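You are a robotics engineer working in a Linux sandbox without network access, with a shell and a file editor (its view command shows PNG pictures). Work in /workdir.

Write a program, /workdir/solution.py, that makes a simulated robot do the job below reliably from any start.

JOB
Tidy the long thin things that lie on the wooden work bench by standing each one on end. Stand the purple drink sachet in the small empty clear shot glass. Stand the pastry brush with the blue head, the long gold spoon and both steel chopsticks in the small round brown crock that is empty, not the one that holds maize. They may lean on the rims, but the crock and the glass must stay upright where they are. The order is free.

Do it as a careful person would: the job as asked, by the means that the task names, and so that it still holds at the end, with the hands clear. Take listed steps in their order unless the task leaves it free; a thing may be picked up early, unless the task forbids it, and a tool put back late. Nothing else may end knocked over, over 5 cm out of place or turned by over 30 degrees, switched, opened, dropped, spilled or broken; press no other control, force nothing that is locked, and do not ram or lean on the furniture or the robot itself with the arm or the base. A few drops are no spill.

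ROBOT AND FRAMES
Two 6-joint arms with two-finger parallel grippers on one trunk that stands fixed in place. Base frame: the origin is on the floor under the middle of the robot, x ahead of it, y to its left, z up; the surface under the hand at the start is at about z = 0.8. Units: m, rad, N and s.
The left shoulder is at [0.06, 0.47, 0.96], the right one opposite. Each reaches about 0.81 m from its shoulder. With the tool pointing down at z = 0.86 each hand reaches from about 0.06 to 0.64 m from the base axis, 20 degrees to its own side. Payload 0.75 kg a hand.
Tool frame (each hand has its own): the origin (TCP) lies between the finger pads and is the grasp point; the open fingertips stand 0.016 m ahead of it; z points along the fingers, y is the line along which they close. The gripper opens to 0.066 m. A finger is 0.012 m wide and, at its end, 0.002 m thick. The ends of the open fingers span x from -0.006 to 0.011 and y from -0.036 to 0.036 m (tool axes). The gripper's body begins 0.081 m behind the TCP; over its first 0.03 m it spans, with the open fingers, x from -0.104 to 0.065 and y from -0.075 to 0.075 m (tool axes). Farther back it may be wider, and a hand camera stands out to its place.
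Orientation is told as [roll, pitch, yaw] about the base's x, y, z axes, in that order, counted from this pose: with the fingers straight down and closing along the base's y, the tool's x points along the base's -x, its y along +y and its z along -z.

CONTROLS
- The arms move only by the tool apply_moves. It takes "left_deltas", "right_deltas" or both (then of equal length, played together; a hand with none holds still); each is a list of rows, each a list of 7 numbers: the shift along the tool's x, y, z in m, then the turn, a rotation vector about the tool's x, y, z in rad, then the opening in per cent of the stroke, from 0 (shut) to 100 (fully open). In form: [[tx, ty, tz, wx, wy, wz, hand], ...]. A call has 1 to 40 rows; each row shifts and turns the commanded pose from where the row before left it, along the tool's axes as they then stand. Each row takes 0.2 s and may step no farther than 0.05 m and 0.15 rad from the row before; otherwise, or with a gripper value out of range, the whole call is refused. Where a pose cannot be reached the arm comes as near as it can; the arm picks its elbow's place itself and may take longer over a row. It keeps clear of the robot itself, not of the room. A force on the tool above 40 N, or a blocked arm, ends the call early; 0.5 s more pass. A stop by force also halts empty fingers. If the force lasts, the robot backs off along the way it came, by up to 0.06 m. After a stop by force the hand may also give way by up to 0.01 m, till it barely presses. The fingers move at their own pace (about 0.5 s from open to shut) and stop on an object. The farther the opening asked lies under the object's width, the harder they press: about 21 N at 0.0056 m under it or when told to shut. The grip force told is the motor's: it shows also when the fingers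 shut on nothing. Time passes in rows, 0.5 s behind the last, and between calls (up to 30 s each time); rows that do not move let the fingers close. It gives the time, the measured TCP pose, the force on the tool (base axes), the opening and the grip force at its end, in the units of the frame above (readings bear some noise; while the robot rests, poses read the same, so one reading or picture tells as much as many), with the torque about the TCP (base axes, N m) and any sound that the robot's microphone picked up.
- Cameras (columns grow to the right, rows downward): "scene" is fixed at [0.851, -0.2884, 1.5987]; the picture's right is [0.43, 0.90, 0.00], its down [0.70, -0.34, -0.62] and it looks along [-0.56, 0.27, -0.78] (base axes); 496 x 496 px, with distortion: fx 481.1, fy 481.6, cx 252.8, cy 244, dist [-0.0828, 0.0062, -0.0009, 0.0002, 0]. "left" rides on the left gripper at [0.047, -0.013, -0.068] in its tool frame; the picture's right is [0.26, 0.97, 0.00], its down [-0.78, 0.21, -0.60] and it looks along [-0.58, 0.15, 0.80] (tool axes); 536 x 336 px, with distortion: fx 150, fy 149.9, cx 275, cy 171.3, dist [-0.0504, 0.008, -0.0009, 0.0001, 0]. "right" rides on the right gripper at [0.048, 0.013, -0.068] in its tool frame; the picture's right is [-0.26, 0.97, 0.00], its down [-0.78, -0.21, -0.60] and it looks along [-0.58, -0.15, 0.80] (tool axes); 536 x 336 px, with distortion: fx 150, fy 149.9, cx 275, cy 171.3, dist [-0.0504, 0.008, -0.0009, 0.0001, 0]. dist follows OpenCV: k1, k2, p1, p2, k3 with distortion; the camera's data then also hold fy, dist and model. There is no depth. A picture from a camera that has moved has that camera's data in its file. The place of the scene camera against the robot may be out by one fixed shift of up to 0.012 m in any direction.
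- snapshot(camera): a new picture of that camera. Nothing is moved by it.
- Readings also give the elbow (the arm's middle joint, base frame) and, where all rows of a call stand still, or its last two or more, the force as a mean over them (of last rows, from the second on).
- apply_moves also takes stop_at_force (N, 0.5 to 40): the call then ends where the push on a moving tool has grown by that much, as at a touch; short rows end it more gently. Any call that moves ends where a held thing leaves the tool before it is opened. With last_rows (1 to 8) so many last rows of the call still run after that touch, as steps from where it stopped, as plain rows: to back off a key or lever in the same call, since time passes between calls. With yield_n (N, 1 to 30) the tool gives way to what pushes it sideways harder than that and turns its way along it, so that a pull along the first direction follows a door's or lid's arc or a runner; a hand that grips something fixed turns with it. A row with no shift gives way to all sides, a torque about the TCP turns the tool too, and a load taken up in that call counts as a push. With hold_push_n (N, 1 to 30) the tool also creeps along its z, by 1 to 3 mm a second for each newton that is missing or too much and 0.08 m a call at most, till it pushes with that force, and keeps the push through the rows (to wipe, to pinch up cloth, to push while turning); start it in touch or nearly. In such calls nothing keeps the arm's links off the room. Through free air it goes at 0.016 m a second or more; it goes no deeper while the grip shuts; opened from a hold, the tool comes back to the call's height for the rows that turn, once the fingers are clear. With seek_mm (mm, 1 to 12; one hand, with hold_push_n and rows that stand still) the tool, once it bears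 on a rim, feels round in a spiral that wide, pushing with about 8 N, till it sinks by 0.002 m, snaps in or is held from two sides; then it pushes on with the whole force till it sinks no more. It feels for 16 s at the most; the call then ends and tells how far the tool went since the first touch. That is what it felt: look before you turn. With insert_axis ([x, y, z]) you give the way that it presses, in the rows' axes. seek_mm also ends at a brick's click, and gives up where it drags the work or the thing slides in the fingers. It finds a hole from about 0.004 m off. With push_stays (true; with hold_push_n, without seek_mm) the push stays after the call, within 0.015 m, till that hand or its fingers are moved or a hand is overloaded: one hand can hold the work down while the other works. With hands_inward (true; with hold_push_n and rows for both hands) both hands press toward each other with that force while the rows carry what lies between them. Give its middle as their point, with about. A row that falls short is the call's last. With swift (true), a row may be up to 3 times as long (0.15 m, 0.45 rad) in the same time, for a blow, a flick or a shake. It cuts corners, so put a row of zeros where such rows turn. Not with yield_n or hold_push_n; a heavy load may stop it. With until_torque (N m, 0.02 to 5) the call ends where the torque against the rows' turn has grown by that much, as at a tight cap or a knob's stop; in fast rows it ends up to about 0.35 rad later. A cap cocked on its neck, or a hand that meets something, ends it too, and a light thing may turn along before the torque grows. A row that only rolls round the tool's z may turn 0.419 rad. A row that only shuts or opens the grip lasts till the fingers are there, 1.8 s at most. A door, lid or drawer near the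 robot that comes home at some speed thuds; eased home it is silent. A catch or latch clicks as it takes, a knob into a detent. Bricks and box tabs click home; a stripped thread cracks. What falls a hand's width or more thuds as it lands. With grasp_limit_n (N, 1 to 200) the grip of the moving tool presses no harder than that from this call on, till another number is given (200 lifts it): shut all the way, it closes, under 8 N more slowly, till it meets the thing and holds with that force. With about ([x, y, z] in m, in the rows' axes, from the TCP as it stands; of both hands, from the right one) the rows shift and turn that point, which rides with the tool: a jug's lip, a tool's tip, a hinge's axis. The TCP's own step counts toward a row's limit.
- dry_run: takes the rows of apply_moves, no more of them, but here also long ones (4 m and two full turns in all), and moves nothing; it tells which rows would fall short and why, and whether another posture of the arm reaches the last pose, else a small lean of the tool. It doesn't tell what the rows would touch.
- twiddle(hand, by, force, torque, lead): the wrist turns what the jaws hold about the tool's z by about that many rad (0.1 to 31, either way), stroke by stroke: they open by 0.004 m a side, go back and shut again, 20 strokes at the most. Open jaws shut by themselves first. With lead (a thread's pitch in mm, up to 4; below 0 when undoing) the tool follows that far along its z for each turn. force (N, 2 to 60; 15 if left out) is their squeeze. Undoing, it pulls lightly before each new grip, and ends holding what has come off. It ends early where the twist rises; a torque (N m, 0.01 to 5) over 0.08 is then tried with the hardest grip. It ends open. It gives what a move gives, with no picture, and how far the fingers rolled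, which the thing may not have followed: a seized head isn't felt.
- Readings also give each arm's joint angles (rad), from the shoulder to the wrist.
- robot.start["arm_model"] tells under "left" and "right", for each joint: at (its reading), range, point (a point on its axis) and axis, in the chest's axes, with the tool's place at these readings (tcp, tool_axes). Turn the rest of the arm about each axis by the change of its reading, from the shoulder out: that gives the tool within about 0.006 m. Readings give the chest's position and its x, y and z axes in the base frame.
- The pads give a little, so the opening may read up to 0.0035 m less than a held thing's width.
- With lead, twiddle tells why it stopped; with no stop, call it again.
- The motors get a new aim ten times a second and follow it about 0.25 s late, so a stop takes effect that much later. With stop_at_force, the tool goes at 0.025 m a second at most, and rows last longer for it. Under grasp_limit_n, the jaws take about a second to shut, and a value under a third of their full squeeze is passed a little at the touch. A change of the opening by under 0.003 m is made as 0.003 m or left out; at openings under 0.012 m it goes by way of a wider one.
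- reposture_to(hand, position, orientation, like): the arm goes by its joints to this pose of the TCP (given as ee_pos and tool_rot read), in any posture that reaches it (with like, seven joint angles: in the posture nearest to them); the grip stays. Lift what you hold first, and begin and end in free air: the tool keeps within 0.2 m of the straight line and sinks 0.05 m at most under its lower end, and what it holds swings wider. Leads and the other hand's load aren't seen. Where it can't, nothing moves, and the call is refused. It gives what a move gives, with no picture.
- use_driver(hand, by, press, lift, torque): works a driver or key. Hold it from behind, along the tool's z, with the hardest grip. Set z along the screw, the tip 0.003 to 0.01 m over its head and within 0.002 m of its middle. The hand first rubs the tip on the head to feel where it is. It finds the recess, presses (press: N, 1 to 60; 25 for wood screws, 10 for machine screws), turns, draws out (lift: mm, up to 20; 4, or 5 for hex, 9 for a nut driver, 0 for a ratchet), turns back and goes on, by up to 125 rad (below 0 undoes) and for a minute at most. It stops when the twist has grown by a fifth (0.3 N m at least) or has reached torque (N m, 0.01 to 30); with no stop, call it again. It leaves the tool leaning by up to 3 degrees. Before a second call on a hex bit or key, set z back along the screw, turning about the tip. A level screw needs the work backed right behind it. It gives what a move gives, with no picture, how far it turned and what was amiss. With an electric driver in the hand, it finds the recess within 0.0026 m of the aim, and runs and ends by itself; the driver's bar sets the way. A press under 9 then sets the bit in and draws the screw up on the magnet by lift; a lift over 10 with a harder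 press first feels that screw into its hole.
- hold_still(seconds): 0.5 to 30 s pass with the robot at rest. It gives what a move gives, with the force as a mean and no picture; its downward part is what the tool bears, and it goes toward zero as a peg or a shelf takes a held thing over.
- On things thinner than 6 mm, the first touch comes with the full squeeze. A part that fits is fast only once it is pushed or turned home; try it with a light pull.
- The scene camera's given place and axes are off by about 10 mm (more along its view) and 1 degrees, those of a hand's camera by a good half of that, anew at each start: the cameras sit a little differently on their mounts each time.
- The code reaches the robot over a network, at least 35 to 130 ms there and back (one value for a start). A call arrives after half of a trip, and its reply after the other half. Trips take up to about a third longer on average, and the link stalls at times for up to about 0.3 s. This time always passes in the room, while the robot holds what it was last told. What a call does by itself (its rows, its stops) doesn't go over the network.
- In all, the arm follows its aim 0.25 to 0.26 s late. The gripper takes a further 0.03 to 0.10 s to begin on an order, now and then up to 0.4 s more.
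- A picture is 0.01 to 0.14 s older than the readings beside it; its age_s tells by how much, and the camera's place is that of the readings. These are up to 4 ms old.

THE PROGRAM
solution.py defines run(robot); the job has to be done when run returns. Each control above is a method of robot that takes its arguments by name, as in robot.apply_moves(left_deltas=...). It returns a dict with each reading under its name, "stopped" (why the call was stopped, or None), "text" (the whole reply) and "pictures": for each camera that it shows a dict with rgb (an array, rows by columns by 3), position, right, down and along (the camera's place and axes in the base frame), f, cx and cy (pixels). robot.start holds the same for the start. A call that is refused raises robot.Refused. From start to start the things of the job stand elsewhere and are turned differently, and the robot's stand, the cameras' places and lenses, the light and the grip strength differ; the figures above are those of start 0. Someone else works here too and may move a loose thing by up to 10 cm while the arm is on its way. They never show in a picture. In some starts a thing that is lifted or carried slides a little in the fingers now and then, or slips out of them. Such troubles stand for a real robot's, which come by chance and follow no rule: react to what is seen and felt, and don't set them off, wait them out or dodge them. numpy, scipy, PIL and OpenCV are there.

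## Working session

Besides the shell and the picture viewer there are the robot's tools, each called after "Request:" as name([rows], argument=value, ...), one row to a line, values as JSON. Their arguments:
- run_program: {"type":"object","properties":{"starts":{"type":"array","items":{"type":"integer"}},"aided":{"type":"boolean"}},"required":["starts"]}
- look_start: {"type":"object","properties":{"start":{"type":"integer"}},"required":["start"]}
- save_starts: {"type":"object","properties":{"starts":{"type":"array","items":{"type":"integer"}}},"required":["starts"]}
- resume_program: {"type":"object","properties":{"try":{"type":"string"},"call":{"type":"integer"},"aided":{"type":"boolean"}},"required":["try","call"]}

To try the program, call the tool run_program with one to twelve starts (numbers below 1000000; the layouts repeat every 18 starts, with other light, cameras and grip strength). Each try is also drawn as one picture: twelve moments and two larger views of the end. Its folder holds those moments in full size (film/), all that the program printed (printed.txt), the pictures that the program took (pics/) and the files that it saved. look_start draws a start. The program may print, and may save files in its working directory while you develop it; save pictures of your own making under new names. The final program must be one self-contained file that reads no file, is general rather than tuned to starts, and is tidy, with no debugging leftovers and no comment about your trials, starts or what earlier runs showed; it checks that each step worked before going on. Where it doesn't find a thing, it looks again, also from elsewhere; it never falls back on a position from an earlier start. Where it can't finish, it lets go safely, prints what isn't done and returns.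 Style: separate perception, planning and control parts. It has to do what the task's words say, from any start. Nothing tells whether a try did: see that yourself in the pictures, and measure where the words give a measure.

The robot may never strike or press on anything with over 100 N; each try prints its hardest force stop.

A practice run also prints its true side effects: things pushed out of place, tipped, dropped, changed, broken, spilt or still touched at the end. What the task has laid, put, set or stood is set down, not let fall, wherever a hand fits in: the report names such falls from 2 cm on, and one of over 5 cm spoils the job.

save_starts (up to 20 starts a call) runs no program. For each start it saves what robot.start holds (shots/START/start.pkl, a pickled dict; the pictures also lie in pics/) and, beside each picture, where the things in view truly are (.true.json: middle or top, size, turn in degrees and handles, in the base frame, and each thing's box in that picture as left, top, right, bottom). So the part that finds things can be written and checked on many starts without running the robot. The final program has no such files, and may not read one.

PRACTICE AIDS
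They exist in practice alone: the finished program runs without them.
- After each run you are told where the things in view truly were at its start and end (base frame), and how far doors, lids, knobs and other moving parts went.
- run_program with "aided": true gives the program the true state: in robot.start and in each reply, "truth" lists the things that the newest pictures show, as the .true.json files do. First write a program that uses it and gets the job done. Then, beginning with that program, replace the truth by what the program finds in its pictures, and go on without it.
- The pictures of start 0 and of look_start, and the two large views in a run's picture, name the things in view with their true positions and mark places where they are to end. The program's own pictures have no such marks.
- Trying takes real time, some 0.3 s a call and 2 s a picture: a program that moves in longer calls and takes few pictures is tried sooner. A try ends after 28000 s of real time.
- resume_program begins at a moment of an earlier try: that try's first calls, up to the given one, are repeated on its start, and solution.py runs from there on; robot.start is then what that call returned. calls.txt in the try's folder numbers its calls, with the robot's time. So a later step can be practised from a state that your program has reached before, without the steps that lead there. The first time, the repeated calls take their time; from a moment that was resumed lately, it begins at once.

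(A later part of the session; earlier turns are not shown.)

```bash
cd /workdir; cat src/p4_see.py
```

```text
# ----------------------------------------------------------------------------------------------------------------
# Perception: finding the things in the pictures
# ----------------------------------------------------------------------------------------------------------------

def soft(value, half):
    """Rises from zero to one, and is a half where the value is `half`. Keeps the sign."""
    return value * np.abs(value) / (value * value + half * half)


def benchlike(tones, slack=1.0):
    """Near one for the tones of the bare bench, and zero for others or for NaN."""
    return np.nan_to_num(1 / (1 + (((tones / np.float32([0.35, 0.25, 0.3])) ** 2).sum(-1) / slack ** 2) ** 3))


def vessel_outline(kind, centres, picture):
    """For vessels at these centres: points on their outlines, the ways out from these, and the share of each."""
    heights, radii = np.array(kind.heights), np.array(kind.outer)
    base = np.c_[centres, np.full(len(centres), BENCH_Z)]
    back = picture.place - base - UP * kind.height / 2
    across = unit(np.cross(UP, back))
    angles = np.linspace(0, 2 * np.pi, 21)[:, None]
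    outward = np.cos(angles) * across[:, None] + np.sin(angles) * np.cross(unit(back), across)[:, None]
    normals = outward + (back * radii.max() / (back ** 2).sum(1, keepdims=True))[:, None]
    level = np.linalg.norm(normals[..., :2], axis=-1, keepdims=True)
    ring = (level * radii + normals[..., 2:] * heights).argmax(-1)[..., None]
    corners = base[:, None] + radii[ring] * normals * [1, 1, 0] / level + heights[ring] * UP
    sides = np.diff(corners, axis=1)
    points = np.concatenate([corners[:, :-1] + share * sides for share in (0.25, 0.75)], 1)
    lengths = np.tile(np.linalg.norm(sides, axis=-1), 2)
    return points, np.tile(unit(outward[:, 1:] + outward[:, :-1]), (2, 1)), lengths / lengths.sum(1, keepdims=True)


def vessel_mouth(kind, centres, picture):
    """Like the outline, for the edge of the mouth. The ways point to its lighter side."""
    radius, height = kind.mouth
    outward = heading(np.linspace(0, 2 * np.pi, 20, endpoint=False))
    middles = np.c_[centres, np.full(len(centres), BENCH_Z + height)]
    back = picture.place - middles
    doubled = kind.clear * ((back * height / back[:, 2:]) @ outward.T > radius - kind.outer[0])
    return middles[:, None] + radius * outward, outward * (1 - 2 * doubled[..., None]), 1 / len(outward)


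def either_side(picture, points, outward):
    """The tones just inside these points and just outside them. NaN where they aren't shown."""
    pixels = picture.project(points)
    step = picture.project(points + 0.001 * outward) - pixels
    step *= 1.3 / np.maximum(np.linalg.norm(step, axis=-1, keepdims=True), 1e-6)
    return sample(picture.tones, pixels - step, np.nan), sample(picture.tones, pixels + step, np.nan)


def vessel_scores(kind, centres, pictures):
    """How much of a vessel's outline and mouth the pictures show at each centre, from 0 for none to 1 for all."""
    total, weight = np.zeros(len(centres)), np.full(len(centres), 1.0)
    for picture in pictures:
        distance = np.linalg.norm(np.c_[centres, np.full(len(centres), BENCH_Z)] - picture.place, axis=1)
        near = np.flatnonzero(distance < 0.45)
        for edge, shade in ((vessel_outline, kind.shade), (vessel_mouth, kind.mouth_shade)) if len(near) else ():
            points, outward, shares = edge(kind, centres[near], picture)
            inside, outside = either_side(picture, points, outward)
            step = (outside - inside) @ np.float32(shade)
            shown = np.isfinite(step) * shares * np.minimum(0.25 / distance[near, None], 1.0) ** 2
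            backed, through = (benchlike(outside), benchlike(inside, 1.7)) if kind.clear else (1.0, 1.0)
            total[near] += (shown * backed * through * soft(np.nan_to_num(step), 1.0)).sum(1)
            weight[near] += (shown * (0.75 + 0.25 * backed)).sum(1)
    return total / weight


def peaks(scores, size, count):
    """The indices of the highest local maxima of a map."""
    found = np.argwhere(scores == ndimage.maximum_filter(scores, size))
    return found[np.argsort(-scores[tuple(found.T)])[:count]]


def fit_vessel(vessel, pictures):
    """The vessel near this one that the pictures show best, and its score."""
    best, scores = search(lambda trials: vessel_scores(vessel.kind, trials, pictures), vessel.centre, 0.003, 5, 30)
    return Vessel(vessel.kind, best[0]), scores[0]


def vessel_candidates(kind, pictures, low, high):
    """Vessels that the pictures show between these corners, with their scores, the better first."""
    centres = level_grid(np.arange(low[0], high[0], 0.004), np.arange(low[1], high[1], 0.004), 0.0)[..., :2]
    scores = np.array([vessel_scores(kind, row, pictures) for row in centres])
    cells = peaks(scores, int(max(kind.outer) / 0.002), 8)
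    found = [fit_vessel(Vessel(kind, centres[i, j]), pictures) for i, j in cells]
    return sorted(found, key=lambda pair: -pair[1])


def tones_at(points, pictures):
    """The tones at these points, and how much they change there, in all the pictures that show them from near by."""
    near = [p for p in pictures if np.linalg.norm(p.place - points.mean(0)) < 0.43]
    pairs = np.reshape([np.stack(either_side(p, points, points - points.mean(0)), 1) for p in near], (-1, 2, 3))
    pairs = pairs[np.isfinite(pairs).all((1, 2))]
    return pairs.mean(1), np.linalg.norm(pairs[:, 0] - pairs[:, 1], axis=1)


def emptiness(vessel, pictures):
    """From 0 to 1. The bench shows smoothly through an empty glass, and an empty crock's mouth isn't light yellow."""
    ring = vessel.kind.inner[-1] * heading(np.arange(8) * np.pi / 4)
    if not vessel.kind.clear:
        tones, _ = tones_at(vessel.top + np.concatenate([share * ring for share in (0.2, 0.45, 0.7)]), pictures)
        return float(np.sum((tones[:, 0] > -0.7) & (tones[:, 2] < -0.4)) <= 0.3 * len(tones))
    inside = [0.55 * ring - share * vessel.kind.height * UP for share in (0.1, 0.4, 0.65, 0.9)]
    tones, changes = tones_at(vessel.top + np.concatenate(inside), pictures)
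    if benchlike(tones, 1.2).sum() <= 0.3 * len(tones):
        return 0.0
    return 1 / (1 + (np.median(changes) / 0.14) ** 6)


def empty_vessels(kind, pictures, low, high):
    """The candidates between these corners that look empty, with their scores, the better first."""
    found = [(v, score * emptiness(v, pictures)) for v, score in vessel_candidates(kind, pictures, low, high)]
    return sorted([pair for pair in found if pair[1] > 0], key=lambda pair: -pair[1])


def has_moved(vessel, picture):
    """Whether the picture shows the vessel much better elsewhere than in its place."""
    elsewhere = vessel_candidates(vessel.kind, [picture], vessel.centre - 0.12, vessel.centre + 0.12)[0][1]
    return elsewhere > fit_vessel(vessel, [picture])[1] + 0.22


def cross_sections(rods, picture):
    """For a batch of rods: the tones inside, just outside and well outside both edges, at each mark."""
    kind, along = rods.kind, rods.axes[..., 0]
    points = rods.foot[:, None] + kind.marks[:, None] * along[:, None]
    side = unit(np.cross(along, rods.foot - picture.place))
    seen = np.abs(np.einsum("ni,nij->nj", side, rods.axes))
    half = np.hypot(seen[:, 1:2] * kind.half_width(kind.marks), seen[:, 2:] * kind.thickness / 2)
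    pixels = picture.project(points)
    step = (picture.project(points + 0.001 * side[:, None]) - pixels) / 0.001
    scale = np.maximum(np.linalg.norm(step, axis=-1), 1e-6)
    edge = np.maximum(half * scale, 1.2)
    offsets = np.multiply.outer([-1, 1], np.add.outer([-1.2, 1.2, 3.6], edge) / scale).swapaxes(0, 1)
    return sample(picture.tones, pixels + offsets[..., None] * step, np.nan)


def edge_evidence(inside, outside, beyond, half):
    """From 0 to 1: how well both edges show, as a step of about `half` or more with calm surroundings."""
    steps = soft(((inside - outside) ** 2).sum(-1), half ** 2)
    unrest = soft(np.linalg.norm(outside - beyond, axis=-1), 2 * half)
    return np.sqrt((steps * (1 - 0.7 * unrest)).prod(0))


def tinted(steps, tint, glare):
    """From -1 to 1: how well steps in tone agree with a tint. Glare hides redness, and leaves gold merely pale."""
    least = glare * np.clip(1.5 + steps @ (8, 0, 2), 1.5, 2.0) - 1.0 if tint[1] else -1.0
    return np.clip(steps @ tint, least, 1.0)


def lying_evidence(rods, pictures):
    """For a batch of lying rods: the evidence at each mark as a mean over the pictures, and how well it is shown."""
    kind, total, weight = rods.kind, 0.0, 0.0
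    for picture in pictures:
        inside, outside, beyond = cross_sections(rods, picture)
        evidence = edge_evidence(inside, outside, beyond, 0.08)
        points = rods.foot[0] + kind.marks[:, None] * rods.axes[0, :, 0]
        for part, tint in kind.split(kind.marks):
            if tint:
                evidence[:, part] *= tinted(inside - beyond, tint, picture.glare(points)).min(0).clip(0.0)[:, part]
        shown = np.isfinite(evidence) * np.minimum(0.25 / np.linalg.norm(points - picture.place, axis=1), 1.0) ** 3
        total, weight = total + shown * np.nan_to_num(evidence), weight + shown
    return total / np.maximum(weight, 1e-6), weight / (weight + 0.2)


def fit_lying(rod, pictures, leeway):
    """The lying rod near this one, and about `leeway` along it, that the pictures show best.

    With it come the evidence at each of its marks and how well each is shown.
    """
    kind = rod.kind
    line = rod.at(kind.marks)
    near = sorted(pictures, key=lambda p: -p.shows(line).mean() / np.linalg.norm(p.place - rod.middle) ** 3)[:6]

    def moved(changes):
        return Rod.lying(kind, rod.place + changes @ (rod.axes.T * [[1], [1], [2 / kind.length]]))

    def score(changes):
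        evidence, shown = lying_evidence(moved(changes), near)
        return (shown * (evidence - 0.2)).mean(1)

    best = search(score, np.zeros(3), [leeway, 0.003, 0.003], 6, 80)[0]
    best = search(score, best, [leeway, 0.0003, 0.0003], 3, 50)[0][:1]
    evidence, shown = lying_evidence(moved(best), near)
    return moved(best[0]), evidence[0], shown[0]


def mean_evidence(evidence, shown):
    return (evidence * shown).sum() / (shown.sum() + 1)


def fit_newcomer(rod, centre, normal, ranges, pictures, counts):
    """Finds a rod that the second of two pictures from one place shows and the first doesn't. Gives the evidence too.

    It is this rod, turned about the normal through the centre and shifted sideways, both within the ranges.
    `counts` tells of points whether they can be expected to show.
    """
    sideways = unit(np.cross(normal, rod.axes[:, 0]))

    def moved(changes):
        angle, shift = np.clip(changes, -np.array(ranges), ranges).T
        turns = turn(np.outer(angle, normal))
        return Rod(rod.kind, centre + np.outer(shift, sideways) + apply(turns, rod.foot - centre), turns @ rod.axes)

    def judge(changes):
        rods = moved(changes)
        before, after = (cross_sections(rods, picture) for picture in pictures)
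        evidence = edge_evidence(*(after - before), 0.2)
        points = rods.foot[:, None] + rod.kind.marks[:, None] * rods.axes[:, None, :, 0]
        return np.nan_to_num(evidence), np.isfinite(evidence) & counts(points)

    def score(changes):
        evidence, shown = judge(changes)
        return (shown * (evidence - 0.3)).sum(1) - ((changes / ranges) ** 2).sum(1)

    grid = level_grid(np.arange(-ranges[0], ranges[0], 0.012), np.arange(-ranges[1], ranges[1], 0.001), 0.0)[..., :2]
    scores = np.array([score(row) for row in grid])
    best = search(score, grid[tuple(peaks(scores, 3, 6).T)], [0.008, 0.0006], 5, 80)[0][:1]
    found = moved(best)
    return Rod(rod.kind, found.foot[0], found.axes[0]), mean_evidence(*judge(best))


def fit_held(held, pose, vessel, pictures):
    """How a rod (tool frame) sits in the fingers, in which it may have turned, and the evidence for that."""
    tips = pose[0] + pose[1] @ held.at((np.array([np.mean(TIP_X), 0.0, TIP_Z]) - held.foot) @ held.axes[:, 0])

    def counts(points):
        return (np.linalg.norm(points - tips, axis=-1) > 0.015) & (points[..., 2] > vessel.top[2])

    rod, evidence = fit_newcomer(held.placed(*pose), tips, pose[1][:, 1], (0.6, 0.008), pictures, counts)
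    return rod.seen_from(*pose), evidence


def fit_standing(rod, vessel, pictures):
    """How a rod that was let go in this pose now stands out of the vessel's mouth, and the evidence for that."""
    centre = rod.at_height(vessel.top[2])
    sight = unit((centre - pictures[0].place) * [1, 1, 0])

    def counts(points):
        return (vessel.room(points) > -0.008).all(-1, keepdims=True) & (points[..., 2] > vessel.top[2])

    found, evidence = fit_newcomer(rod, centre, sight, (0.8, 1.5 * vessel.kind.inner[-1]), pictures, counts)
    return replace(found, foot=found.at_height(rod.foot[2])), evidence


class Mosaic:
    """The bench from straight above, blended from many pictures. Near, steep and unhidden views count most."""

    CELL = 0.002
    POINTS = level_grid(np.arange(0.2, 0.8, CELL), np.arange(-0.72, 0.72, CELL), BENCH_Z + 0.003)

    def __init__(self, pictures, edge=None):
        self.pictures = pictures
        total, glare, weight, views = 0.0, 0.0, 1e-3, 0
        for picture in pictures:
            tones = sample(picture.tones, picture.project(self.POINTS), np.nan)
            fade = np.minimum(ndimage.distance_transform_edt(np.isfinite(tones[..., 0])) / 10, 1.0)
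            tones = np.nan_to_num(tones)
            nearness = 0.25 * (picture.place[2] - BENCH_Z) / ((self.POINTS - picture.place) ** 2).sum(-1)
            share = fade * nearness ** 3 * np.exp(2 * np.minimum(tones[..., 0], 0.0))
            total, weight, views = total + share[..., None] * tones, weight + share, views + fade * (nearness > 0.3)
            glare = glare + share * picture.glare(self.POINTS)
        self.tones, self.glare = (total / weight[..., None]).astype(np.float32), glare / weight
        self.bare = benchlike(self.tones, 1.5) * (weight > 0.002)
        self.well_seen = views > 2.5
        self.edge = self.front_edge() if edge is None else edge
        self.on_bench = self.POINTS[..., 0] > np.polyval(self.edge, self.POINTS[..., 1])

    def front_edge(self):
        """The line (x as a polynomial of y) where the floor ends and the bare bench begins."""
        steps = cv2.filter2D(benchlike(self.tones), -1, np.repeat([-1.0, 1.0], 12)[:, None] * np.ones(15))
        xs, ys = self.POINTS[steps[:125].argmax(0), 0, 0], self.POINTS[0, :, 1]
        line = np.array([0.0, np.median(xs)])
        for slack in (0.03, 0.015, 0.008, 0.004):
            line = np.polyfit(ys, xs, 1, w=1 / (1 + ((xs - np.polyval(line, ys)) / slack) ** 2))
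        return line

    def at(self, image, points):
        return sample(image.astype(np.float32), (points[..., 1::-1] - self.POINTS[0, 0, 1::-1]) / self.CELL)

    def proposals(self, kind, known, count):
        """Places where a lying rod's outline, tint and bare surroundings match best, and how bare the latter are."""
        unknown = ndimage.binary_erosion(self.on_bench, iterations=2)
        for thing in known:
            unknown &= thing.distance(self.POINTS) > 0.004
        slopes = np.gradient(self.tones, axis=(0, 1)) * unknown[..., None]
        local = (self.tones - cv2.blur(self.tones, (35, 35))) * unknown[..., None]
        bare = np.where(unknown, self.bare, 0.9)
        reach = self.CELL * round((kind.length / 2 + 0.03) / self.CELL)
        offsets = level_grid(*[np.arange(-reach, reach + 1e-6, self.CELL)] * 2, 0.0)

        def mean_over(image, weights):
            return cv2.filter2D(image.astype(np.float32), -1, weights / weights[weights > 0].sum())

        best = np.zeros((3,) + bare.shape)
        for bearing in np.radians(np.arange(0, 180 if kind.reversible else 360, 2.5)):
            station = offsets @ heading(bearing) + kind.length / 2
            beside = np.abs(offsets @ heading(bearing + np.pi / 2)) - kind.half_width(station)
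            past = np.abs(station - kind.length / 2) - kind.length / 2
            outline = np.exp(-(beside / self.CELL) ** 2) * (past < 0.03)
            shares = [(outline * part) / (outline * part).sum() for part, _ in kind.split(station)]
            across = np.linalg.norm(np.cos(bearing) * slopes[1] - np.sin(bearing) * slopes[0], axis=-1)
            along = np.linalg.norm(np.cos(bearing) * slopes[0] + np.sin(bearing) * slopes[1], axis=-1)
            match = mean_over(soft(across - along, 0.03).clip(0.0),
                              np.mean(shares, 0) - 0.3 * outline * (past > 0) / outline[past > 0].sum())
            for part, tint in kind.split(station):
                if tint:
                    match += 0.5 * mean_over(tinted(local, tint, self.glare), part & (beside < 0))
            around = mean_over(bare, np.abs(np.maximum(beside, past) - 0.016) < 0.006)
            best = np.where(match * around > best[0], [match * around, np.full(bare.shape, bearing), around], best)
        return [(Rod.lying(kind, np.r_[self.POINTS[i, j, :2], best[1, i, j]]), best[2, i, j])
                for i, j in peaks(best[0] * (np.abs(self.POINTS[..., :2]) < REACH).all(-1), 21, count)]

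    def find_lying(self, kind, known):
        """The best rod of this kind that is none of the known things, and the evidence for the weaker of its parts."""
        found = [(None, 0.0)]
        for proposal, around in self.proposals(kind, known, 8):
            rod, evidence, shown = fit_lying(proposal, self.pictures, 0.012)
            if all(np.mean(thing.distance(rod.at(kind.marks)) < 0.003) < 0.4 for thing in known):
                weakest = min(mean_evidence(evidence[part], shown[part]) for part, _ in kind.split(kind.marks))
                found.append((rod, around * weakest))
        return max(found, key=lambda pair: pair[1])

    def clutter(self, known):
        """All else on the bench: whatever doesn't look bare, taken to be the taller the farther back it lies."""
        counted = (self.bare * self.on_bench + 1e-3).astype(np.float32)[..., None]
        blur = (15, 15, 0)
        shade = ndimage.gaussian_filter(self.tones * counted, blur) / ndimage.gaussian_filter(counted, blur)
        solid = self.on_bench & self.well_seen & (benchlike(self.tones - shade, 0.6) < 0.5)
        for thing in known:
            solid &= thing.distance(self.POINTS + 0.02 * UP) > (0.04 if thing.kind == CROCK else 0.022)
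        parts, _ = ndimage.label(ndimage.binary_opening(solid, np.ones((6, 6))))
        solid = (parts > 0) & (np.bincount(parts.ravel())[parts] * self.CELL ** 2 > 0.03 ** 2)
        solid |= self.on_bench & (np.abs(self.POINTS[..., :2]).max(-1) > 0.7)
        narrow = ndimage.distance_transform_edt(~solid) * self.CELL < 0.1
        depth = ndimage.distance_transform_edt(narrow) * self.CELL - 0.1
        heights = (depth > -0.008) * np.interp(depth, [0.04, 0.09], [BENCH_Z + 0.09, BENCH_Z + 0.2])
        return Clutter(self.at(heights, np.minimum(level_grid(Clutter.X, Clutter.Y, 0.0), self.POINTS[-2, -2])))
```

```bash
cd /workdir; cat src/p5_plan.py
```

```text
# ----------------------------------------------------------------------------------------------------------------
# Planning
# ----------------------------------------------------------------------------------------------------------------

def gripper_balls(opening):
    """Balls (x, y, z, radius; tool frame) that cover the gripper, the fingers' first."""
    balls = []
    for back, radius in zip((0.002, 0.008, 0.018, 0.032, 0.05, 0.075), (0.0015, 0.003, 0.005, 0.008, 0.012, 0.017)):
        edges = (TIP_X[0] - FINGER_FLARE * back + radius, TIP_X[1] + FINGER_FLARE * back - radius)
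        balls += [(x, side * (opening / 2 + radius), TIP_Z - back, radius) for x in edges for side in (-1, 1)]
    balls += [(x, y, -0.096, 0.019) for x in (-0.016, 0.016) for y in (-0.06, -0.03, 0.0, 0.03, 0.06)]
    balls += [(0.053, y, -0.08, 0.018) for y in (-0.012, 0.012)]
    balls += [(-0.05, 0.0, -0.115, 0.024), (-0.083, 0.0, -0.107, 0.033)]
    balls += [(0.0, 0.0, -0.125, 0.04), (0.0, 0.0, -0.165, 0.04)]
    return np.array(balls)


FINGER_BALLS = 24
ARM_BALLS = 11


def distance_to_balls(points, balls):
    middles, radii = balls
    flat = points.reshape(-1, 3)
    parts = np.array_split(flat, 1 + len(flat) // 5000)
    distances = [(spatial.distance.cdist(part, middles) - radii).min(1) for part in parts]
    return np.concatenate(distances).reshape(points.shape[:-1])


def shortfall(have, wanted, least):
    """Zero where there is as much as wanted, one at the least that will do, infinite under that."""
    return np.where(have >= least, (np.maximum(wanted - have, 0.0) / (wanted - least)) ** 2, np.inf)


def grip_axes(side, tilt):
    """A gripped rod's axes in the tool frame: its foot is on this side (x), and the fingers lean toward it."""
    along = np.array([-side * np.cos(tilt), 0.0, -np.sin(tilt)])
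    face = np.array([side * np.sin(tilt), 0.0, -np.cos(tilt)])
    return np.stack([along, np.cross(face, along), face], -1)


def tool_for(held, foot, axes):
    """The tool poses that bring a held rod (tool frame) to these feet and axes."""
    tool = axes @ held.axes.T
    return foot - apply(tool, held.foot), tool


@dataclass
class Grasp:
    """A way to take a lying rod, which is `held` in the tool frame.

    In a tight spot the hand may lean to the rod's side by `roll`, and straddle it at a slant of `skew`.
    """
    hand: str
    rod: Rod
    held: Rod
    station: float
    roll: float
    skew: float
    play: float = 0.005
    posture: np.ndarray = None
    cost: float = 0.0

    @property
    def width(self):
        return 2 * self.rod.kind.half_width(self.station)

    @property
    def span(self):
        """How far apart the fingers are as they meet the rod."""
        return self.width / np.cos(self.skew) + FINGER_WIDTH * abs(np.tan(self.skew))

    @property
    def opening(self):
        return self.span + 2 * self.play

    @property
    def pose(self):
        """The tool's pose as the fingertips meet the bench."""
        axes = self.rod.axes @ about(2, self.skew) @ about(0, self.roll)
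        between = self.rod.at(self.station) + self.opening / 2 * abs(np.sin(self.roll)) * UP
        return tool_for(self.held, between - self.station * axes[:, 0], axes)


@dataclass
class Placement:
    rod: Rod
    cost: float


@dataclass
class View:
    posture: np.ndarray
    place: np.ndarray


class Planner:
    """Chooses grasps, places and routes that keep the arms and what they hold clear of everything known."""

    HOVER = 0.045
    RELEASE_GAP = 0.012

    def __init__(self, models, world):
        self.models, self.world = models, world
        self.random = np.random.default_rng(0)

    def balls(self, hand, q, opening):
        """Middles and radii of balls that cover gripper and arm in these postures."""
        model, gripper = self.models[hand], gripper_balls(opening)
        elbow, wrist, tcp, _, tool = model.frames(q)
        links = [wrist + (elbow - wrist) * k for k in np.linspace(0, 1, 7)]
        links += [elbow + (model.shoulder - elbow) * k for k in np.linspace(0.2, 0.8, ARM_BALLS - 7)]
        middles = [tcp[..., None, :] + gripper[:, :3] @ np.swapaxes(tool, -1, -2), np.stack(links, -2)]
        return np.concatenate(middles, -2), np.r_[gripper[:, 3], [0.036] * 4, [0.045] * (ARM_BALLS - 4)]

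    def distance(self, points):
        """How far points are from the clutter, the vessels and what stands in them."""
        things = [self.world.clutter, *self.world.vessels.values(), *self.world.standing]
        return np.min([thing.distance(points) for thing in things], 0)

    def strain(self, hand, q):
        """A cost for postures near a joint's end, or with the elbow or the wrist all but straight or folded."""
        low, high = self.models[hand].limits.T
        elbow = shortfall(q[..., 2], 0.95, 0.3) + shortfall(-q[..., 2], -2.25, -2.5)
        wrist = shortfall(q[..., 4], 0.6, 0.22) + shortfall(-q[..., 4], -1.7, -1.95)
        return shortfall(np.minimum(q - low, high - q).min(-1), 0.2, 0.07) + elbow + wrist

    def distance_but_for(self, rod, points):
        """How far points are from everything on the bench, but for this lying rod."""
        others = [other for other in self.world.lying if np.linalg.norm(other.middle - rod.middle) > 1e-6]
        return np.min([self.distance(points)] + [other.distance(points) for other in others], 0)

    def crowding(self, hand, q, opening, rod):
        """A cost for how near a hand that works at this lying rod comes to the other things, in these postures."""
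        middles, radii = self.balls(hand, q, opening)
        free = self.distance_but_for(rod, middles) - radii
        body = np.minimum(free, middles[..., 2] - radii - BENCH_Z)[:, FINGER_BALLS:]
        return shortfall(free[:, :FINGER_BALLS].min(), 0.01, 0.0005) + 2 * shortfall(body.min(), 0.03, 0.006)

    def grasp(self, hand, rod, side, tilt, station, roll=0.0, skew=0.0):
        """The grasp with these choices and the best opening, or None if the arm has no reach or no room for it."""
        kind, axes = rod.kind, grip_axes(side, tilt)
        corner = np.mean(TIP_X) if tilt == 0 else TIP_X[int(side * tilt < 0)]
        held = Rod(kind, [corner, 0.0, TIP_Z] + axes @ [-station, 0.0, kind.thickness / 2], axes)
        grasp = Grasp(hand, rod, held, station, roll, skew)
        tcp, tool = grasp.pose
        q = self.models[hand].solve(tcp + np.outer([0.0, 0.5 * self.HOVER, 1.3 * self.HOVER], UP), tool)
        cost = 0.3 * tilt ** 2 + 30 * (station - kind.grips[0]) ** 2 + 5 * abs(roll) + 2 * abs(skew)
        cost += self.strain(hand, q).max()
        if not np.isfinite(cost) or grasp.opening > STROKE:
            return None
        choices = [replace(grasp, play=play, posture=q[0]) for play in ([0.005] if roll else [0.005, 0.008, 0.012])]
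        for choice in choices:
            choice.cost = cost + self.crowding(hand, q, choice.opening, rod) + shortfall(choice.play, 0.012, 0.004) / 2
        best = min(choices, key=lambda choice: choice.cost)
        return best if np.isfinite(best.cost) else None

    def grasps(self, rod):
        """The ways to pick a lying rod up so that it can be stood."""
        ends = [rod, rod.reversed()] if rod.kind.reversible else [rod]
        options = itertools.product(HANDS, ends, (-1, 1), np.radians([-15, 0, 10, 20, 30, 40]), rod.kind.grips)
        return filter(None, itertools.starmap(self.grasp, options))

    def pinches(self, rod):
        """The ways to take hold of a lying rod anywhere along it, the better first."""
        tilts, stations = np.radians([-40, -25, -12, 0, 12, 25, 40]), np.linspace(0.012, rod.kind.length - 0.012, 9)
        rolls, skews = (0.0, 0.2, -0.2), (0.0, 0.35, -0.35, 0.7, -0.7)
        options = itertools.product(HANDS, [rod], (-1, 1), tilts, stations, rolls, skews)
        return sorted(filter(None, itertools.starmap(self.grasp, options)), key=lambda grasp: grasp.cost)

    def shift_cost(self, pinch, pull):
        """A cost for pinching a rod, which may turn it square to the fingers, and moving it just over the bench."""
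        rod, (tcp, tool), way = pinch.rod, pinch.pose, np.linspace(0.2 * pull, pull, 5)
        swept = np.linspace(rod.cloud(), pinch.held.placed(tcp, tool).cloud(), 3) + way[:, None, None]
        room = np.minimum(self.distance_but_for(rod, rod.cloud()), 0.006)
        overhang = np.polyval(self.world.edge, swept[..., 1]) - swept[..., 0]
        q = self.models[pinch.hand].solve(tcp + np.vstack([way, pull + self.HOVER * UP]), tool)
        strain = self.strain(pinch.hand, q).max()
        if not np.isfinite(strain) or overhang.max() > 0.02 or (self.distance_but_for(rod, swept) < room).any():
            return np.inf
        return pinch.cost + strain + self.crowding(pinch.hand, q, pinch.opening, rod)

    def shift(self, rod):
        """For a rod that can't be stood from where it lies: a pinch and a pull to a place where it can, or None."""
        pinches, best, best_cost = self.pinches(rod)[:40], None, np.inf
        for pull in np.multiply.outer([0.05, 0.09], heading(np.arange(12) * np.pi / 6)).reshape(-1, 3):
            costs = [self.shift_cost(pinch, pull) for pinch in pinches]
            plan = min(costs, default=np.inf) < best_cost and self.pick_and_place([rod.shifted(pull)])
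            if plan and (cost := min(costs) + plan[0].cost + plan[1].cost) < best_cost:
                best, best_cost = (pinches[np.argmin(costs)], pull), cost
        return best

    def stands(self, kind, vessel):
        """Feet and axes of a rod that stands in the vessel and all but leans on its rim, and a cost for each."""
        grid = np.meshgrid(np.radians(np.arange(0, 360, 15)), np.radians([0, 20, -20, 40, -40, 180, 160, 200]),
                           kind.lean * np.array([1.0, 1.25, 1.5]))
        bearing, twist, lean = (values.ravel() for values in grid)
        rise, inner = np.array(vessel.kind.heights[-2:]) - vessel.kind.floor, np.array(vessel.kind.inner[-2:])
        rise, inner = rise[rise > 0], inner[rise > 0]
        half = kind.half_width(rise)
        rim = np.sqrt(inner ** 2 - np.outer(np.cos(twist), half) ** 2) - np.outer(np.abs(np.sin(twist)), half)
        offset = (rim - kind.thickness / 2 - 0.0015 - np.outer(np.tan(lean), rise)).min(1)
        face = -heading(bearing + twist)
        upright = np.stack([np.broadcast_to(UP, face.shape), np.cross(face, UP), face], -1)
        axes = turn(np.cross(UP, heading(bearing)) * lean[:, None]) @ upright
        corner = kind.half_width(0.0) * np.abs(axes[:, 2, 1]) + kind.thickness / 2 * np.abs(axes[:, 2, 2])
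        floor = np.r_[vessel.centre, BENCH_Z + vessel.kind.floor + 0.002]
        feet = floor + heading(bearing) * offset[:, None] + np.outer(corner, UP)
        cost = 20 * kind.half_width(0.02) * np.sin(twist) ** 2 + 0.15 * (1 - np.cos(twist))
        return feet, axes, cost + 1.5 * (lean / kind.lean - 1) + 0.15 * (1 - np.cos(bearing)) * (vessel.kind == CROCK)

    @staticmethod
    def drop(home):
        """How far a rod's foot goes down from over the rim to the floor."""
        return home.height - home.floor + 0.02

    @staticmethod
    def retreat(tool):
        """The hand's shift off a rod that it has let go: back and up, to free one that leans into the fingers."""
        return 0.065 * UP - 0.045 * tool[..., 2]

    def room_costs(self, kind, vessel, feet, axes):
        """A cost for how near a rod comes to the wall and to the other rods as it is lowered to these places."""
        cloud = feet[:, None] + kind.cloud() @ np.swapaxes(axes, -1, -2)
        points = cloud[:, None] + np.multiply.outer(np.linspace(0, self.drop(vessel.kind), 9), UP)[:, None]
        wall = vessel.room(points[:, :, kind.cloud()[:, 0] < 0.5 * vessel.kind.height]).min((1, 2)) - kind.thickness / 2
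        cost = 2 * shortfall(wall, 0.008, -0.002)
        for other in self.world.standing:
            cost = cost + 8 * shortfall(other.distance(points).min((1, 2)) - kind.thickness / 2, 0.012, -0.02)
        return cost

    def options(self, kind, like=None):
        """The stands that have room, with their costs. Those near a given rod's are preferred."""
        vessel = self.world.vessels[kind.home]
        feet, axes, cost = self.stands(kind, vessel)
        cost = cost + self.room_costs(kind, vessel, feet, axes)
        if like:
            cost = cost + 2 * np.linalg.norm(axes - like.axes, axis=(1, 2))
        return feet[np.isfinite(cost)], axes[np.isfinite(cost)], cost[np.isfinite(cost)]

    def stops(self, hand, held, feet, axes):
        """Postures on the way down into the vessel and on the way back from the rod, for these stands."""
        tcp, tool = tool_for(held, feet, axes)
        places = [tcp + share * self.drop(held.kind.home) * UP for share in (1.0, 0.65, 0.3, 0.0)]
        places += [tcp + share * self.retreat(tool) for share in (0.5, 1.0)]
        return self.models[hand].solve(np.stack(places, -2), tool[..., None, :, :])

    def placement(self, hand, held, start, options, other=None):
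        """The best way to stand a held rod in its vessel, or None. `other` holds the balls of the other arm."""
        feet, axes, cost = options
        q = self.stops(hand, held, feet, axes)
        cost = cost + self.strain(hand, q).max(1) + shortfall(-np.ptp(q[..., 3], axis=1), -0.4, -1.2)
        cost = cost + 0.04 * np.abs(np.nan_to_num(q[:, 0]) - start).sum(1)
        best = np.argsort(cost)[:60]
        best = best[np.isfinite(cost[best])]
        if not len(best):
            return None
        middles, radii = self.balls(hand, q[best], 2 * held.kind.half_width(0.1) + self.RELEASE_GAP)
        free = np.minimum(self.distance(middles), middles[..., 2] - BENCH_Z)
        free = ((np.minimum(free, distance_to_balls(middles, other)) if other else free) - radii).min(1)
        total = cost[best] + 2 * shortfall(free[:, :FINGER_BALLS].min(1), 0.022, 0.004)
        total = total + 2 * shortfall(free[:, FINGER_BALLS:].min(1), 0.035, 0.008)
        for rod in self.world.standing:
            total = total + 2 * shortfall((rod.distance(middles) - radii).min((1, 2)), rod.sway, 0.0)
        k = best[total.argmin()]
        return Placement(Rod(held.kind, feet[k], axes[k]), total.min()) if np.isfinite(total.min()) else None

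    def pick_and_place(self, rods):
        """Of all grasps on these rods of one kind: the one that is best together with its placement, or None."""
        options, best, best_cost = self.options(rods[0].kind), None, np.inf
        for grasp in sorted([grasp for rod in rods for grasp in self.grasps(rod)], key=lambda grasp: grasp.cost):
            if grasp.cost + options[2].min(initial=np.inf) >= best_cost:
                break
            placement = self.placement(grasp.hand, grasp.held, grasp.posture, options)
            if placement and grasp.cost + placement.cost < best_cost:
                best, best_cost = (grasp, placement), grasp.cost + placement.cost
        return best

    def clearance(self, hand, q, opening, other, held=None):
        """How far the arm and its load are from everything, in these postures. `other` is the other arm's balls."""
        middles, radii = self.balls(hand, q, opening)
        if held:
            tcp, tool = self.models[hand].pose(q)
            stations = np.linspace(0.0, held.kind.length, 10)
            load = tcp[..., None, :] + held.at(stations) @ np.swapaxes(tool, -1, -2)
            middles = np.concatenate([middles, load], -2)
            radii = np.r_[radii, np.maximum(held.kind.half_width(stations + 0.01), 0.006)]
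        free = np.minimum(self.distance(middles), middles[..., 2] - BENCH_Z - 0.005) - radii
        return np.minimum(free, distance_to_balls(middles, other) - radii - 0.01).min(-1)

    def route(self, hand, start, goal, opening, other, held=None):
        """A smooth free path of postures, or None. A load is carried low and over the bench."""
        model = self.models[hand]
        low, high = model.limits.T + [[0.08], [-0.08]]
        low[2], high[2], low[4], high[4] = 0.85, 2.45, 0.25, 1.9
        ends = self.clearance(hand, np.array([start, goal]), opening, other, held)

        def judge(handles, count):
            t = np.linspace(0, 1, count)[:, None]
            paths = ((1 - t) ** 3 * start + t ** 3 * goal
                     + 3 * t * (1 - t) * ((1 - t) * handles[:, None, 0] + t * handles[:, None, 1]))
            tcp, tool = model.pose(paths)
            steps = np.linalg.norm(np.diff(tcp, axis=1), axis=-1) + 0.05 * np.abs(np.diff(paths, axis=1)).sum(-1)
            gone = np.pad(np.cumsum(steps, 1), ((0, 0), (1, 0)))
            allowed = np.minimum(ends[0] - 0.003 + 0.2 * gone, ends[1] - 0.003 + 0.2 * (gone[:, -1:] - gone))
            free = self.clearance(hand, paths, opening, other, held)
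            cost = gone[:, -1] + 60 * np.maximum(np.minimum(allowed, 0.04) - free, 0.0).max(1)
            if held:
                middle = tcp + apply(tool, held.middle)
                margin = np.minimum(middle[..., 0] - np.polyval(self.world.edge, middle[..., 1]),
                                    self.world.clutter.distance(middle * [1, 1, 0] + (BENCH_Z + 0.01) * UP))
                cost = cost + (4 * (middle[..., 2] - BENCH_Z) + 15 * np.maximum(0.07 - margin, 0.0)).mean(1)
            return cost, paths, (np.minimum(allowed, 0.015) - free).max(1)

        straight = np.array([(2 * start + goal) / 3, (start + 2 * goal) / 3])
        paths = judge(straight[None], 80)[1]
        if not held and self.clearance(hand, paths[0], opening, other).min() >= min(0.04, ends.min() - 0.002):
            return paths[0]
        raised = [np.clip(handles - lift * np.array([0, 1, -0.4, 0, 0, 0]), low, high)
                  for handles in (straight, np.array([start, goal])) for lift in (0.0, 0.25, 0.5, 0.9)]
        for scale, slack in ((1.0, 0.0), (1.5, 0.0), (2.0, 0.0), (1.0, 0.003), (3.0, 0.005), (1.5, 0.007)):
            best, spread = np.array(raised), scale * np.array([0.25, 0.25, 0.3, 0.4, 0.3, 0.4])
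            for _ in range(6):
                handles = best[self.random.integers(len(best), size=80)] + spread * self.random.normal(size=(80, 2, 6))
                handles = np.concatenate([best, np.clip(handles, low, high)])
                best, spread = handles[np.argsort(judge(handles, 28)[0])[:6]], spread * 0.7
            cost, paths, lack = judge(best, 120)
            if lack.min() <= slack:
                return paths[np.where(lack <= slack, cost, np.inf).argmin()]
        return None


class Viewfinder:
    """Picks postures from which one hand's camera sees given points well."""

    def __init__(self, planner, hand, mount, picture):
        self.planner, self.hand, self.picture = planner, hand, picture
        self.open = cv2.erode(picture.free.astype(np.float32), np.ones((15, 15)), borderValue=0)
        model, count = planner.models[hand], 200000
        tcp = planner.random.uniform([0.24, -0.2, 0.87], [0.62, 0.62, 1.14], (count, 3)) * [1, SIDE[hand], 1]
        tool = Rotation.from_quat(planner.random.normal(size=(count, 4))).as_matrix()
        q = model.solve(tcp, tool)
        good = (planner.strain(hand, q) < 0.5) & (q[:, 2] > 0.85) & (tool[:, 2, 2] < 0.2)
        self.postures, self.places, self.axes = q[good], (tcp + tool @ mount[0])[good], (tool @ mount[1])[good]

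    def choose(self, points, facing, reach, start, other, taken):
        """A view of the points from about `reach` away, or None if there is no free one.

        It looks about along `facing` or against it, and differs from the views from the places taken.
        `other` holds the balls of the other arm.
        """
        rays = points - self.places[:, None]
        shown = (sample(self.open, self.picture.pixels(rays @ self.axes)) > 0.5).mean(1)
        sight = unit(rays.mean(1))
        distance = np.linalg.norm(rays, axis=-1).mean(1) / reach
        score = shown ** 6 * (0.35 + np.abs(sight @ facing)) * np.minimum(distance ** 2, 1 / distance)
        score *= np.clip(1 - 1.5 * sight[:, 2], 0.3, 1.5) / (1 + 0.07 * np.abs(self.postures - start).sum(1))
        for place in taken:
            score *= np.minimum(np.linalg.norm(sight - unit(points.mean(0) - place), axis=1) / 0.45, 1.0)
        best, best_score = None, 0.0
        for batch in np.split(np.argsort(-score)[:6000], 30):
            if score[batch[0]] <= best_score:
                break
            scores = score[batch] * self.unhindered(batch, points, other)
            if scores.max() > best_score:
                k, best_score = batch[scores.argmax()], scores.max()
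                best = View(self.postures[k], self.places[k])
        return best

    def unhindered(self, which, points, other):
        """Zero for postures that are not free, and else less than one by how much of the view is hidden."""
        free = self.planner.clearance(self.hand, self.postures[which], STROKE, other) > 0.03
        shares = np.geomspace(0.08, 0.85, 14)[:, None]
        lines = points[:, None] + (self.places[which, None] - points)[:, :, None] * shares
        hidden = (np.minimum(self.planner.distance(lines), distance_to_balls(lines, other)) <= 0.003).any(-1)
        return free * (1.001 - hidden.mean(1)) ** 4
```

```bash
cd /workdir; cat src/p6_ctl.py
```

```text
# ----------------------------------------------------------------------------------------------------------------
# Control
# ----------------------------------------------------------------------------------------------------------------

class Setback(Exception):
    """A step did not work."""


class Stop(Setback):
    """The robot ended a move early."""


class Link:
    """Makes the calls that move the arms. It keeps the last readings, and the hands whose commanded poses are known."""

    def __init__(self, robot):
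        self.robot, self.readings, self.in_step = robot, robot.start, set()

    def move(self, control, **arguments):
        try:
            self.readings = control(**arguments)
        except self.robot.Refused as refusal:
            raise Setback(f"a move was refused ({refusal})") from refusal
        reason = self.readings["stopped"] or ("out of reach" in self.readings["text"] and "out of reach")
        if reason:
            self.in_step.clear()
            raise Stop(f"a move was stopped ({reason})")


class Arm:
    """Moves one arm through true postures. It leads each joint by what friction and weight hold it back."""

    FRICTION = np.array([0.003, 0.016, 0.008, 0.003, 0.0035, 0.0033])
    SAG = np.array([0.0, 0.04, 0.025, 0.035, 0.025, 0.0])
    LEARNING = np.array([0.12, 0.25, 0.2, 0.08, 0.1, 0.05])

    def __init__(self, link, hand, model, calibration):
        self.link, self.robot, self.hand, self.model, self.calibration = link, link.robot, hand, model, calibration
        self.friction, self.bias, self.way = self.FRICTION.copy(), np.zeros(6), np.zeros(6)
        self.opening, self.held = STROKE, None
        self.command = self.read()

    def read(self):
        return self.model.posture(self.link.readings[self.hand + "_joint angles"])

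    @property
    def posture(self):
        return self.read() + self.calibration.offsets(self.hand)

    @property
    def pose(self):
        return self.model.pose(self.posture)

    @property
    def gap(self):
        return self.link.readings[self.hand + "_opening"]

    def lead(self, q, way):
        points, axes = self.model.joint_axes(q)
        levers = (np.cross(self.model.pose(q)[0][..., None, :] - points, UP) * axes).sum(-1)
        return self.SAG * levers + self.bias + self.friction * way

    def regain_step(self):
        """Sets the commanded pose anew, for rows count from it and a stop leaves it unknown."""
        self.way = np.zeros(6)
        self.command = self.read() + self.lead(self.read(), self.way)
        tcp, tool = self.model.pose(self.command)
        with suppress(Setback):
            self.link.move(self.robot.reposture_to, hand=self.hand, position=tcp.tolist(),
                           orientation=Rotation.from_matrix(tool @ TOOL_DOWN).as_euler("xyz").tolist(),
                           like=self.model.readings(self.command).tolist())
            self.link.in_step.add(self.hand)

    def send(self, commands, **options):
        """Plays commanded postures, one to a row."""
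        for first in range(0, len(commands), 40):
            part = np.vstack([self.command, commands[first:first + 40]])
            tcp, tool = self.model.pose(part)
            back = np.swapaxes(tool[:-1], -1, -2)
            rows = np.c_[apply(back, np.diff(tcp, axis=0)), turn_vector(back @ tool[1:]),
                         np.full(len(back), 100 * min(self.opening / STROKE, 1.0))]
            self.link.move(self.robot.apply_moves, **{self.hand + "_deltas": rows.tolist()}, **options)
            self.command = part[-1]

    def paced(self, path, speed):
        """The time in rows at which each posture of a path is due, at this speed in m/s."""
        tcp, tool = self.model.pose(path)
        turns = np.linalg.norm(turn_vector(np.swapaxes(tool[:-1], -1, -2) @ tool[1:]), axis=-1)
        steps = np.maximum(np.linalg.norm(np.diff(tcp, axis=0), axis=-1),
                           np.maximum(0.3 * turns, 0.25 * np.abs(np.diff(path, axis=0)).max(-1)))
        return np.r_[0.0, np.cumsum(steps / (0.2 * speed) + 1e-9)]

    def follow(self, path, speed, free=True, **options):
        """Goes through a path of postures with a soft start and end. In free air it learns from what it misses by."""
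        if self.hand not in self.link.in_step:
            self.regain_step()
        due = self.paced(path, speed)
        ramp = np.minimum(np.arange(1, np.ceil(due[-1]) + 2), 2)
        pace = np.cumsum(np.minimum(ramp, ramp[::-1]))
        aims = np.stack([np.interp(pace / pace[-1] * due[-1], due, angles) for angles in path.T], -1)
        commands = [self.command]
        for last, aim in zip(np.vstack([path[:1], aims]), aims):
            self.way = np.clip(self.way + (aim - last) / 0.0008, -1.0, 1.0)
            command = aim - self.calibration.offsets(self.hand) + self.lead(aim, self.way)
            count = int(self.paced(np.array([commands[-1], command]), 0.21)[-1]) + 1
            commands += list(np.linspace(commands[-1], command, count + 1)[1:])
        self.send(np.array(commands[1:]), **options)
        if free:
            miss = self.LEARNING * np.clip(path[-1] - self.posture, -0.01, 0.01) * (np.abs(self.way) == 1)
            self.bias = np.clip(self.bias + miss, -0.025, 0.025)
            self.friction = np.clip(self.friction + miss * self.way, 0.0, 2 * self.FRICTION)

    def glide(self, tcp, tool, speed, start=None, **options):
        """Goes to a pose along a straight line, from where it is or from where it was last aimed."""
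        here, axes = (self.pose[0] if start is None else start), self.pose[1] if start is None else tool
        shares = np.linspace(0, 1, 16)[:, None]
        path = self.model.solve(here + shares * (tcp - here), axes @ turn(shares * turn_vector(axes.T @ tool)))
        path[:, [3, 5]] = np.unwrap(np.vstack([self.posture, path])[:, [3, 5]], axis=0)[1:]
        if not np.isfinite(path).all():
            raise Setback(f"the {self.hand} arm can't reach along its way")
        self.follow(path, speed, **options)

    def settle(self, tcp, tool, speed, tolerance, point=np.zeros(3)):
        """Brings the hand to a pose, till a point that rides with it is within the tolerance of its place.

        Tells whether it got near, which it doesn't where something holds it up.
        """
        for tries in range(5):
            here, axes = self.pose
            miss = np.linalg.norm((here + axes @ point - tcp - tool @ point) * [1.0, 1.0, 0.5])
            near = miss < 0.008
            if miss < tolerance * (1 + 0.15 * tries) or tries >= (4 if near else 2):
                return near
            self.glide(tcp, tool, speed)

    def ease(self):
        """Takes the push off whatever the hand rests on, unless that lifts the hand."""
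        pressing, way, height = self.command, self.way, self.pose[0][2]
        self.way = -0.25 * way
        self.send(np.array([self.read() + self.lead(self.read(), self.way)]))
        if self.pose[0][2] > height + 0.001:
            self.way = way
            self.send(np.array([pressing]))

    def grip(self, opening, **options):
        self.opening = opening
        self.send(np.array([self.command] * 3), **options)

    def look(self):
        data = self.robot.snapshot(camera=self.hand)["pictures"][self.hand]
        return self.calibration.correct(Picture(data, self.hand, self.read()))


class Rig:
    """Both arms, with their calibration and the planner that keeps them clear."""

    SURVEY = ((0.40, -0.35, 1.03, 30, 30, -140), (0.40, 0.02, 1.01, 40, 40, -100), (0.48, 0.015, 1.01, -10, 50, 180),
              (0.38, -0.25, 1.01, 20, 30, 140), (0.44, -0.34, 1.00, 0, 30, 80), (0.49, -0.50, 1.00, 10, 10, -40),
              (0.45, -0.26, 1.01, 10, 20, -20), (0.425, 0.045, 1.03, 40, 30, -30), (0.44, -0.40, 1.01, -10, 30, -160),
              (0.475, -0.175, 1.02, 30, -10, -120))
    REST = (0.30, -0.50, 1.10, 0, 0, 0)

    def __init__(self, robot):
        start = robot.start
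        chest = np.array(start["chest position"]), np.array(start["chest axes"])
        models = {hand: ArmModel(start["arm_model"][hand], *chest) for hand in HANDS}
        mounts = {}
        for hand in HANDS:
            camera = Picture(start["pictures"][hand], hand, None)
            tool = Rotation.from_euler("xyz", start[hand + "_tool_rot"]).as_matrix() @ TOOL_DOWN
            mounts[hand] = (camera.place - start[hand + "_ee_pos"]) @ tool, tool.T @ camera.axes
        self.calibration, link = Calibration(models, mounts), Link(robot)
        self.arms = {hand: Arm(link, hand, models[hand], self.calibration) for hand in HANDS}
        self.world = World(Clutter(np.full((len(Clutter.X), len(Clutter.Y)), 0.93)))
        self.planner = Planner(models, self.world)

    def other(self, arm):
        return self.arms[HANDS[1 - HANDS.index(arm.hand)]]

    def balls(self, arm):
        return self.planner.balls(arm.hand, arm.posture, STROKE)

    def mirrored(self, arm, pose):
        """The posture for a pose (place, and angles in degrees) that is given for the right hand."""
        x, y, z, roll, pitch, yaw = pose
        flip = -SIDE[arm.hand]
        tool = Rotation.from_euler("xyz", [flip * roll, pitch, flip * yaw], degrees=True).as_matrix() @ TOOL_DOWN
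        return arm.model.solve(np.array([x, flip * y, z]), tool)

    def travel(self, arm, goal):
        """Goes to a posture by a free way. Friction alone can read as a push, so after a stop it tries more slowly."""
        other = self.balls(self.other(arm))
        for speed in (0.1 if arm.held else 0.19, 0.06):
            path = self.planner.route(arm.hand, arm.posture, goal, max(arm.opening, arm.gap), other, arm.held)
            if path is None:
                raise Setback(f"no free way for the {arm.hand} arm")
            try:
                return arm.follow(path, speed)
            except Stop as stop:
                if "force" not in str(stop) or speed == 0.06:
                    raise

    def rest(self, arm):
        goal = self.mirrored(arm, self.REST)
        if np.abs(goal - arm.posture).max() > 0.1:
            self.travel(arm, goal)

    def survey(self):
        """Pictures of the whole bench from both hands."""
        pictures = []
        for arm in self.arms.values():
            self.rest(self.other(arm))
            arm.opening = STROKE
            for pose in self.SURVEY:
                with suppress(Setback):
                    self.travel(arm, self.mirrored(arm, pose))
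                pictures.append(arm.look())
        self.rest(arm)
        return pictures

    def calibrate(self, pictures):
        """Calibrates from a survey's pictures. Tells whether enough matched points bear the result out."""
        agreeing = self.calibration.fit(pictures)
        self.viewfinders = {hand: Viewfinder(self.planner, hand, self.calibration.mount(hand),
                                             next(p for p in pictures if p.hand == hand)) for hand in HANDS}
        return agreeing >= 300

    def post(self, arm, points, facing, reach, busy, taken):
        """Takes the arm to where its camera sees these points, clear of the busy balls and away from places taken."""
        taken = list(taken)
        for _ in range(3):
            goal = self.viewfinders[arm.hand].choose(points, facing, reach, arm.posture, busy, taken)
            if goal is None:
                break
            taken.append(goal.place)
            arm.opening = STROKE
            with suppress(Setback):
                return self.travel(arm, goal.posture)
        raise Setback(f"no good place for the {arm.hand} camera")

    def inspect(self, points, count, taken):
        """Pictures of these points from above, from new places, without what stands in the vessels."""
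        arm, pictures = self.arms["right" if points[:, 1].mean() < 0 else "left"], []
        self.rest(self.other(arm))
        for _ in range(count):
            self.post(arm, points, UP, 0.29, self.balls(self.other(arm)), [p.place for p in [*taken, *pictures]])
            pictures.append(arm.look())
            for rod in self.world.standing:
                pictures[-1].blank(rod.at(rod.kind.marks), 0.018)
        return pictures
```

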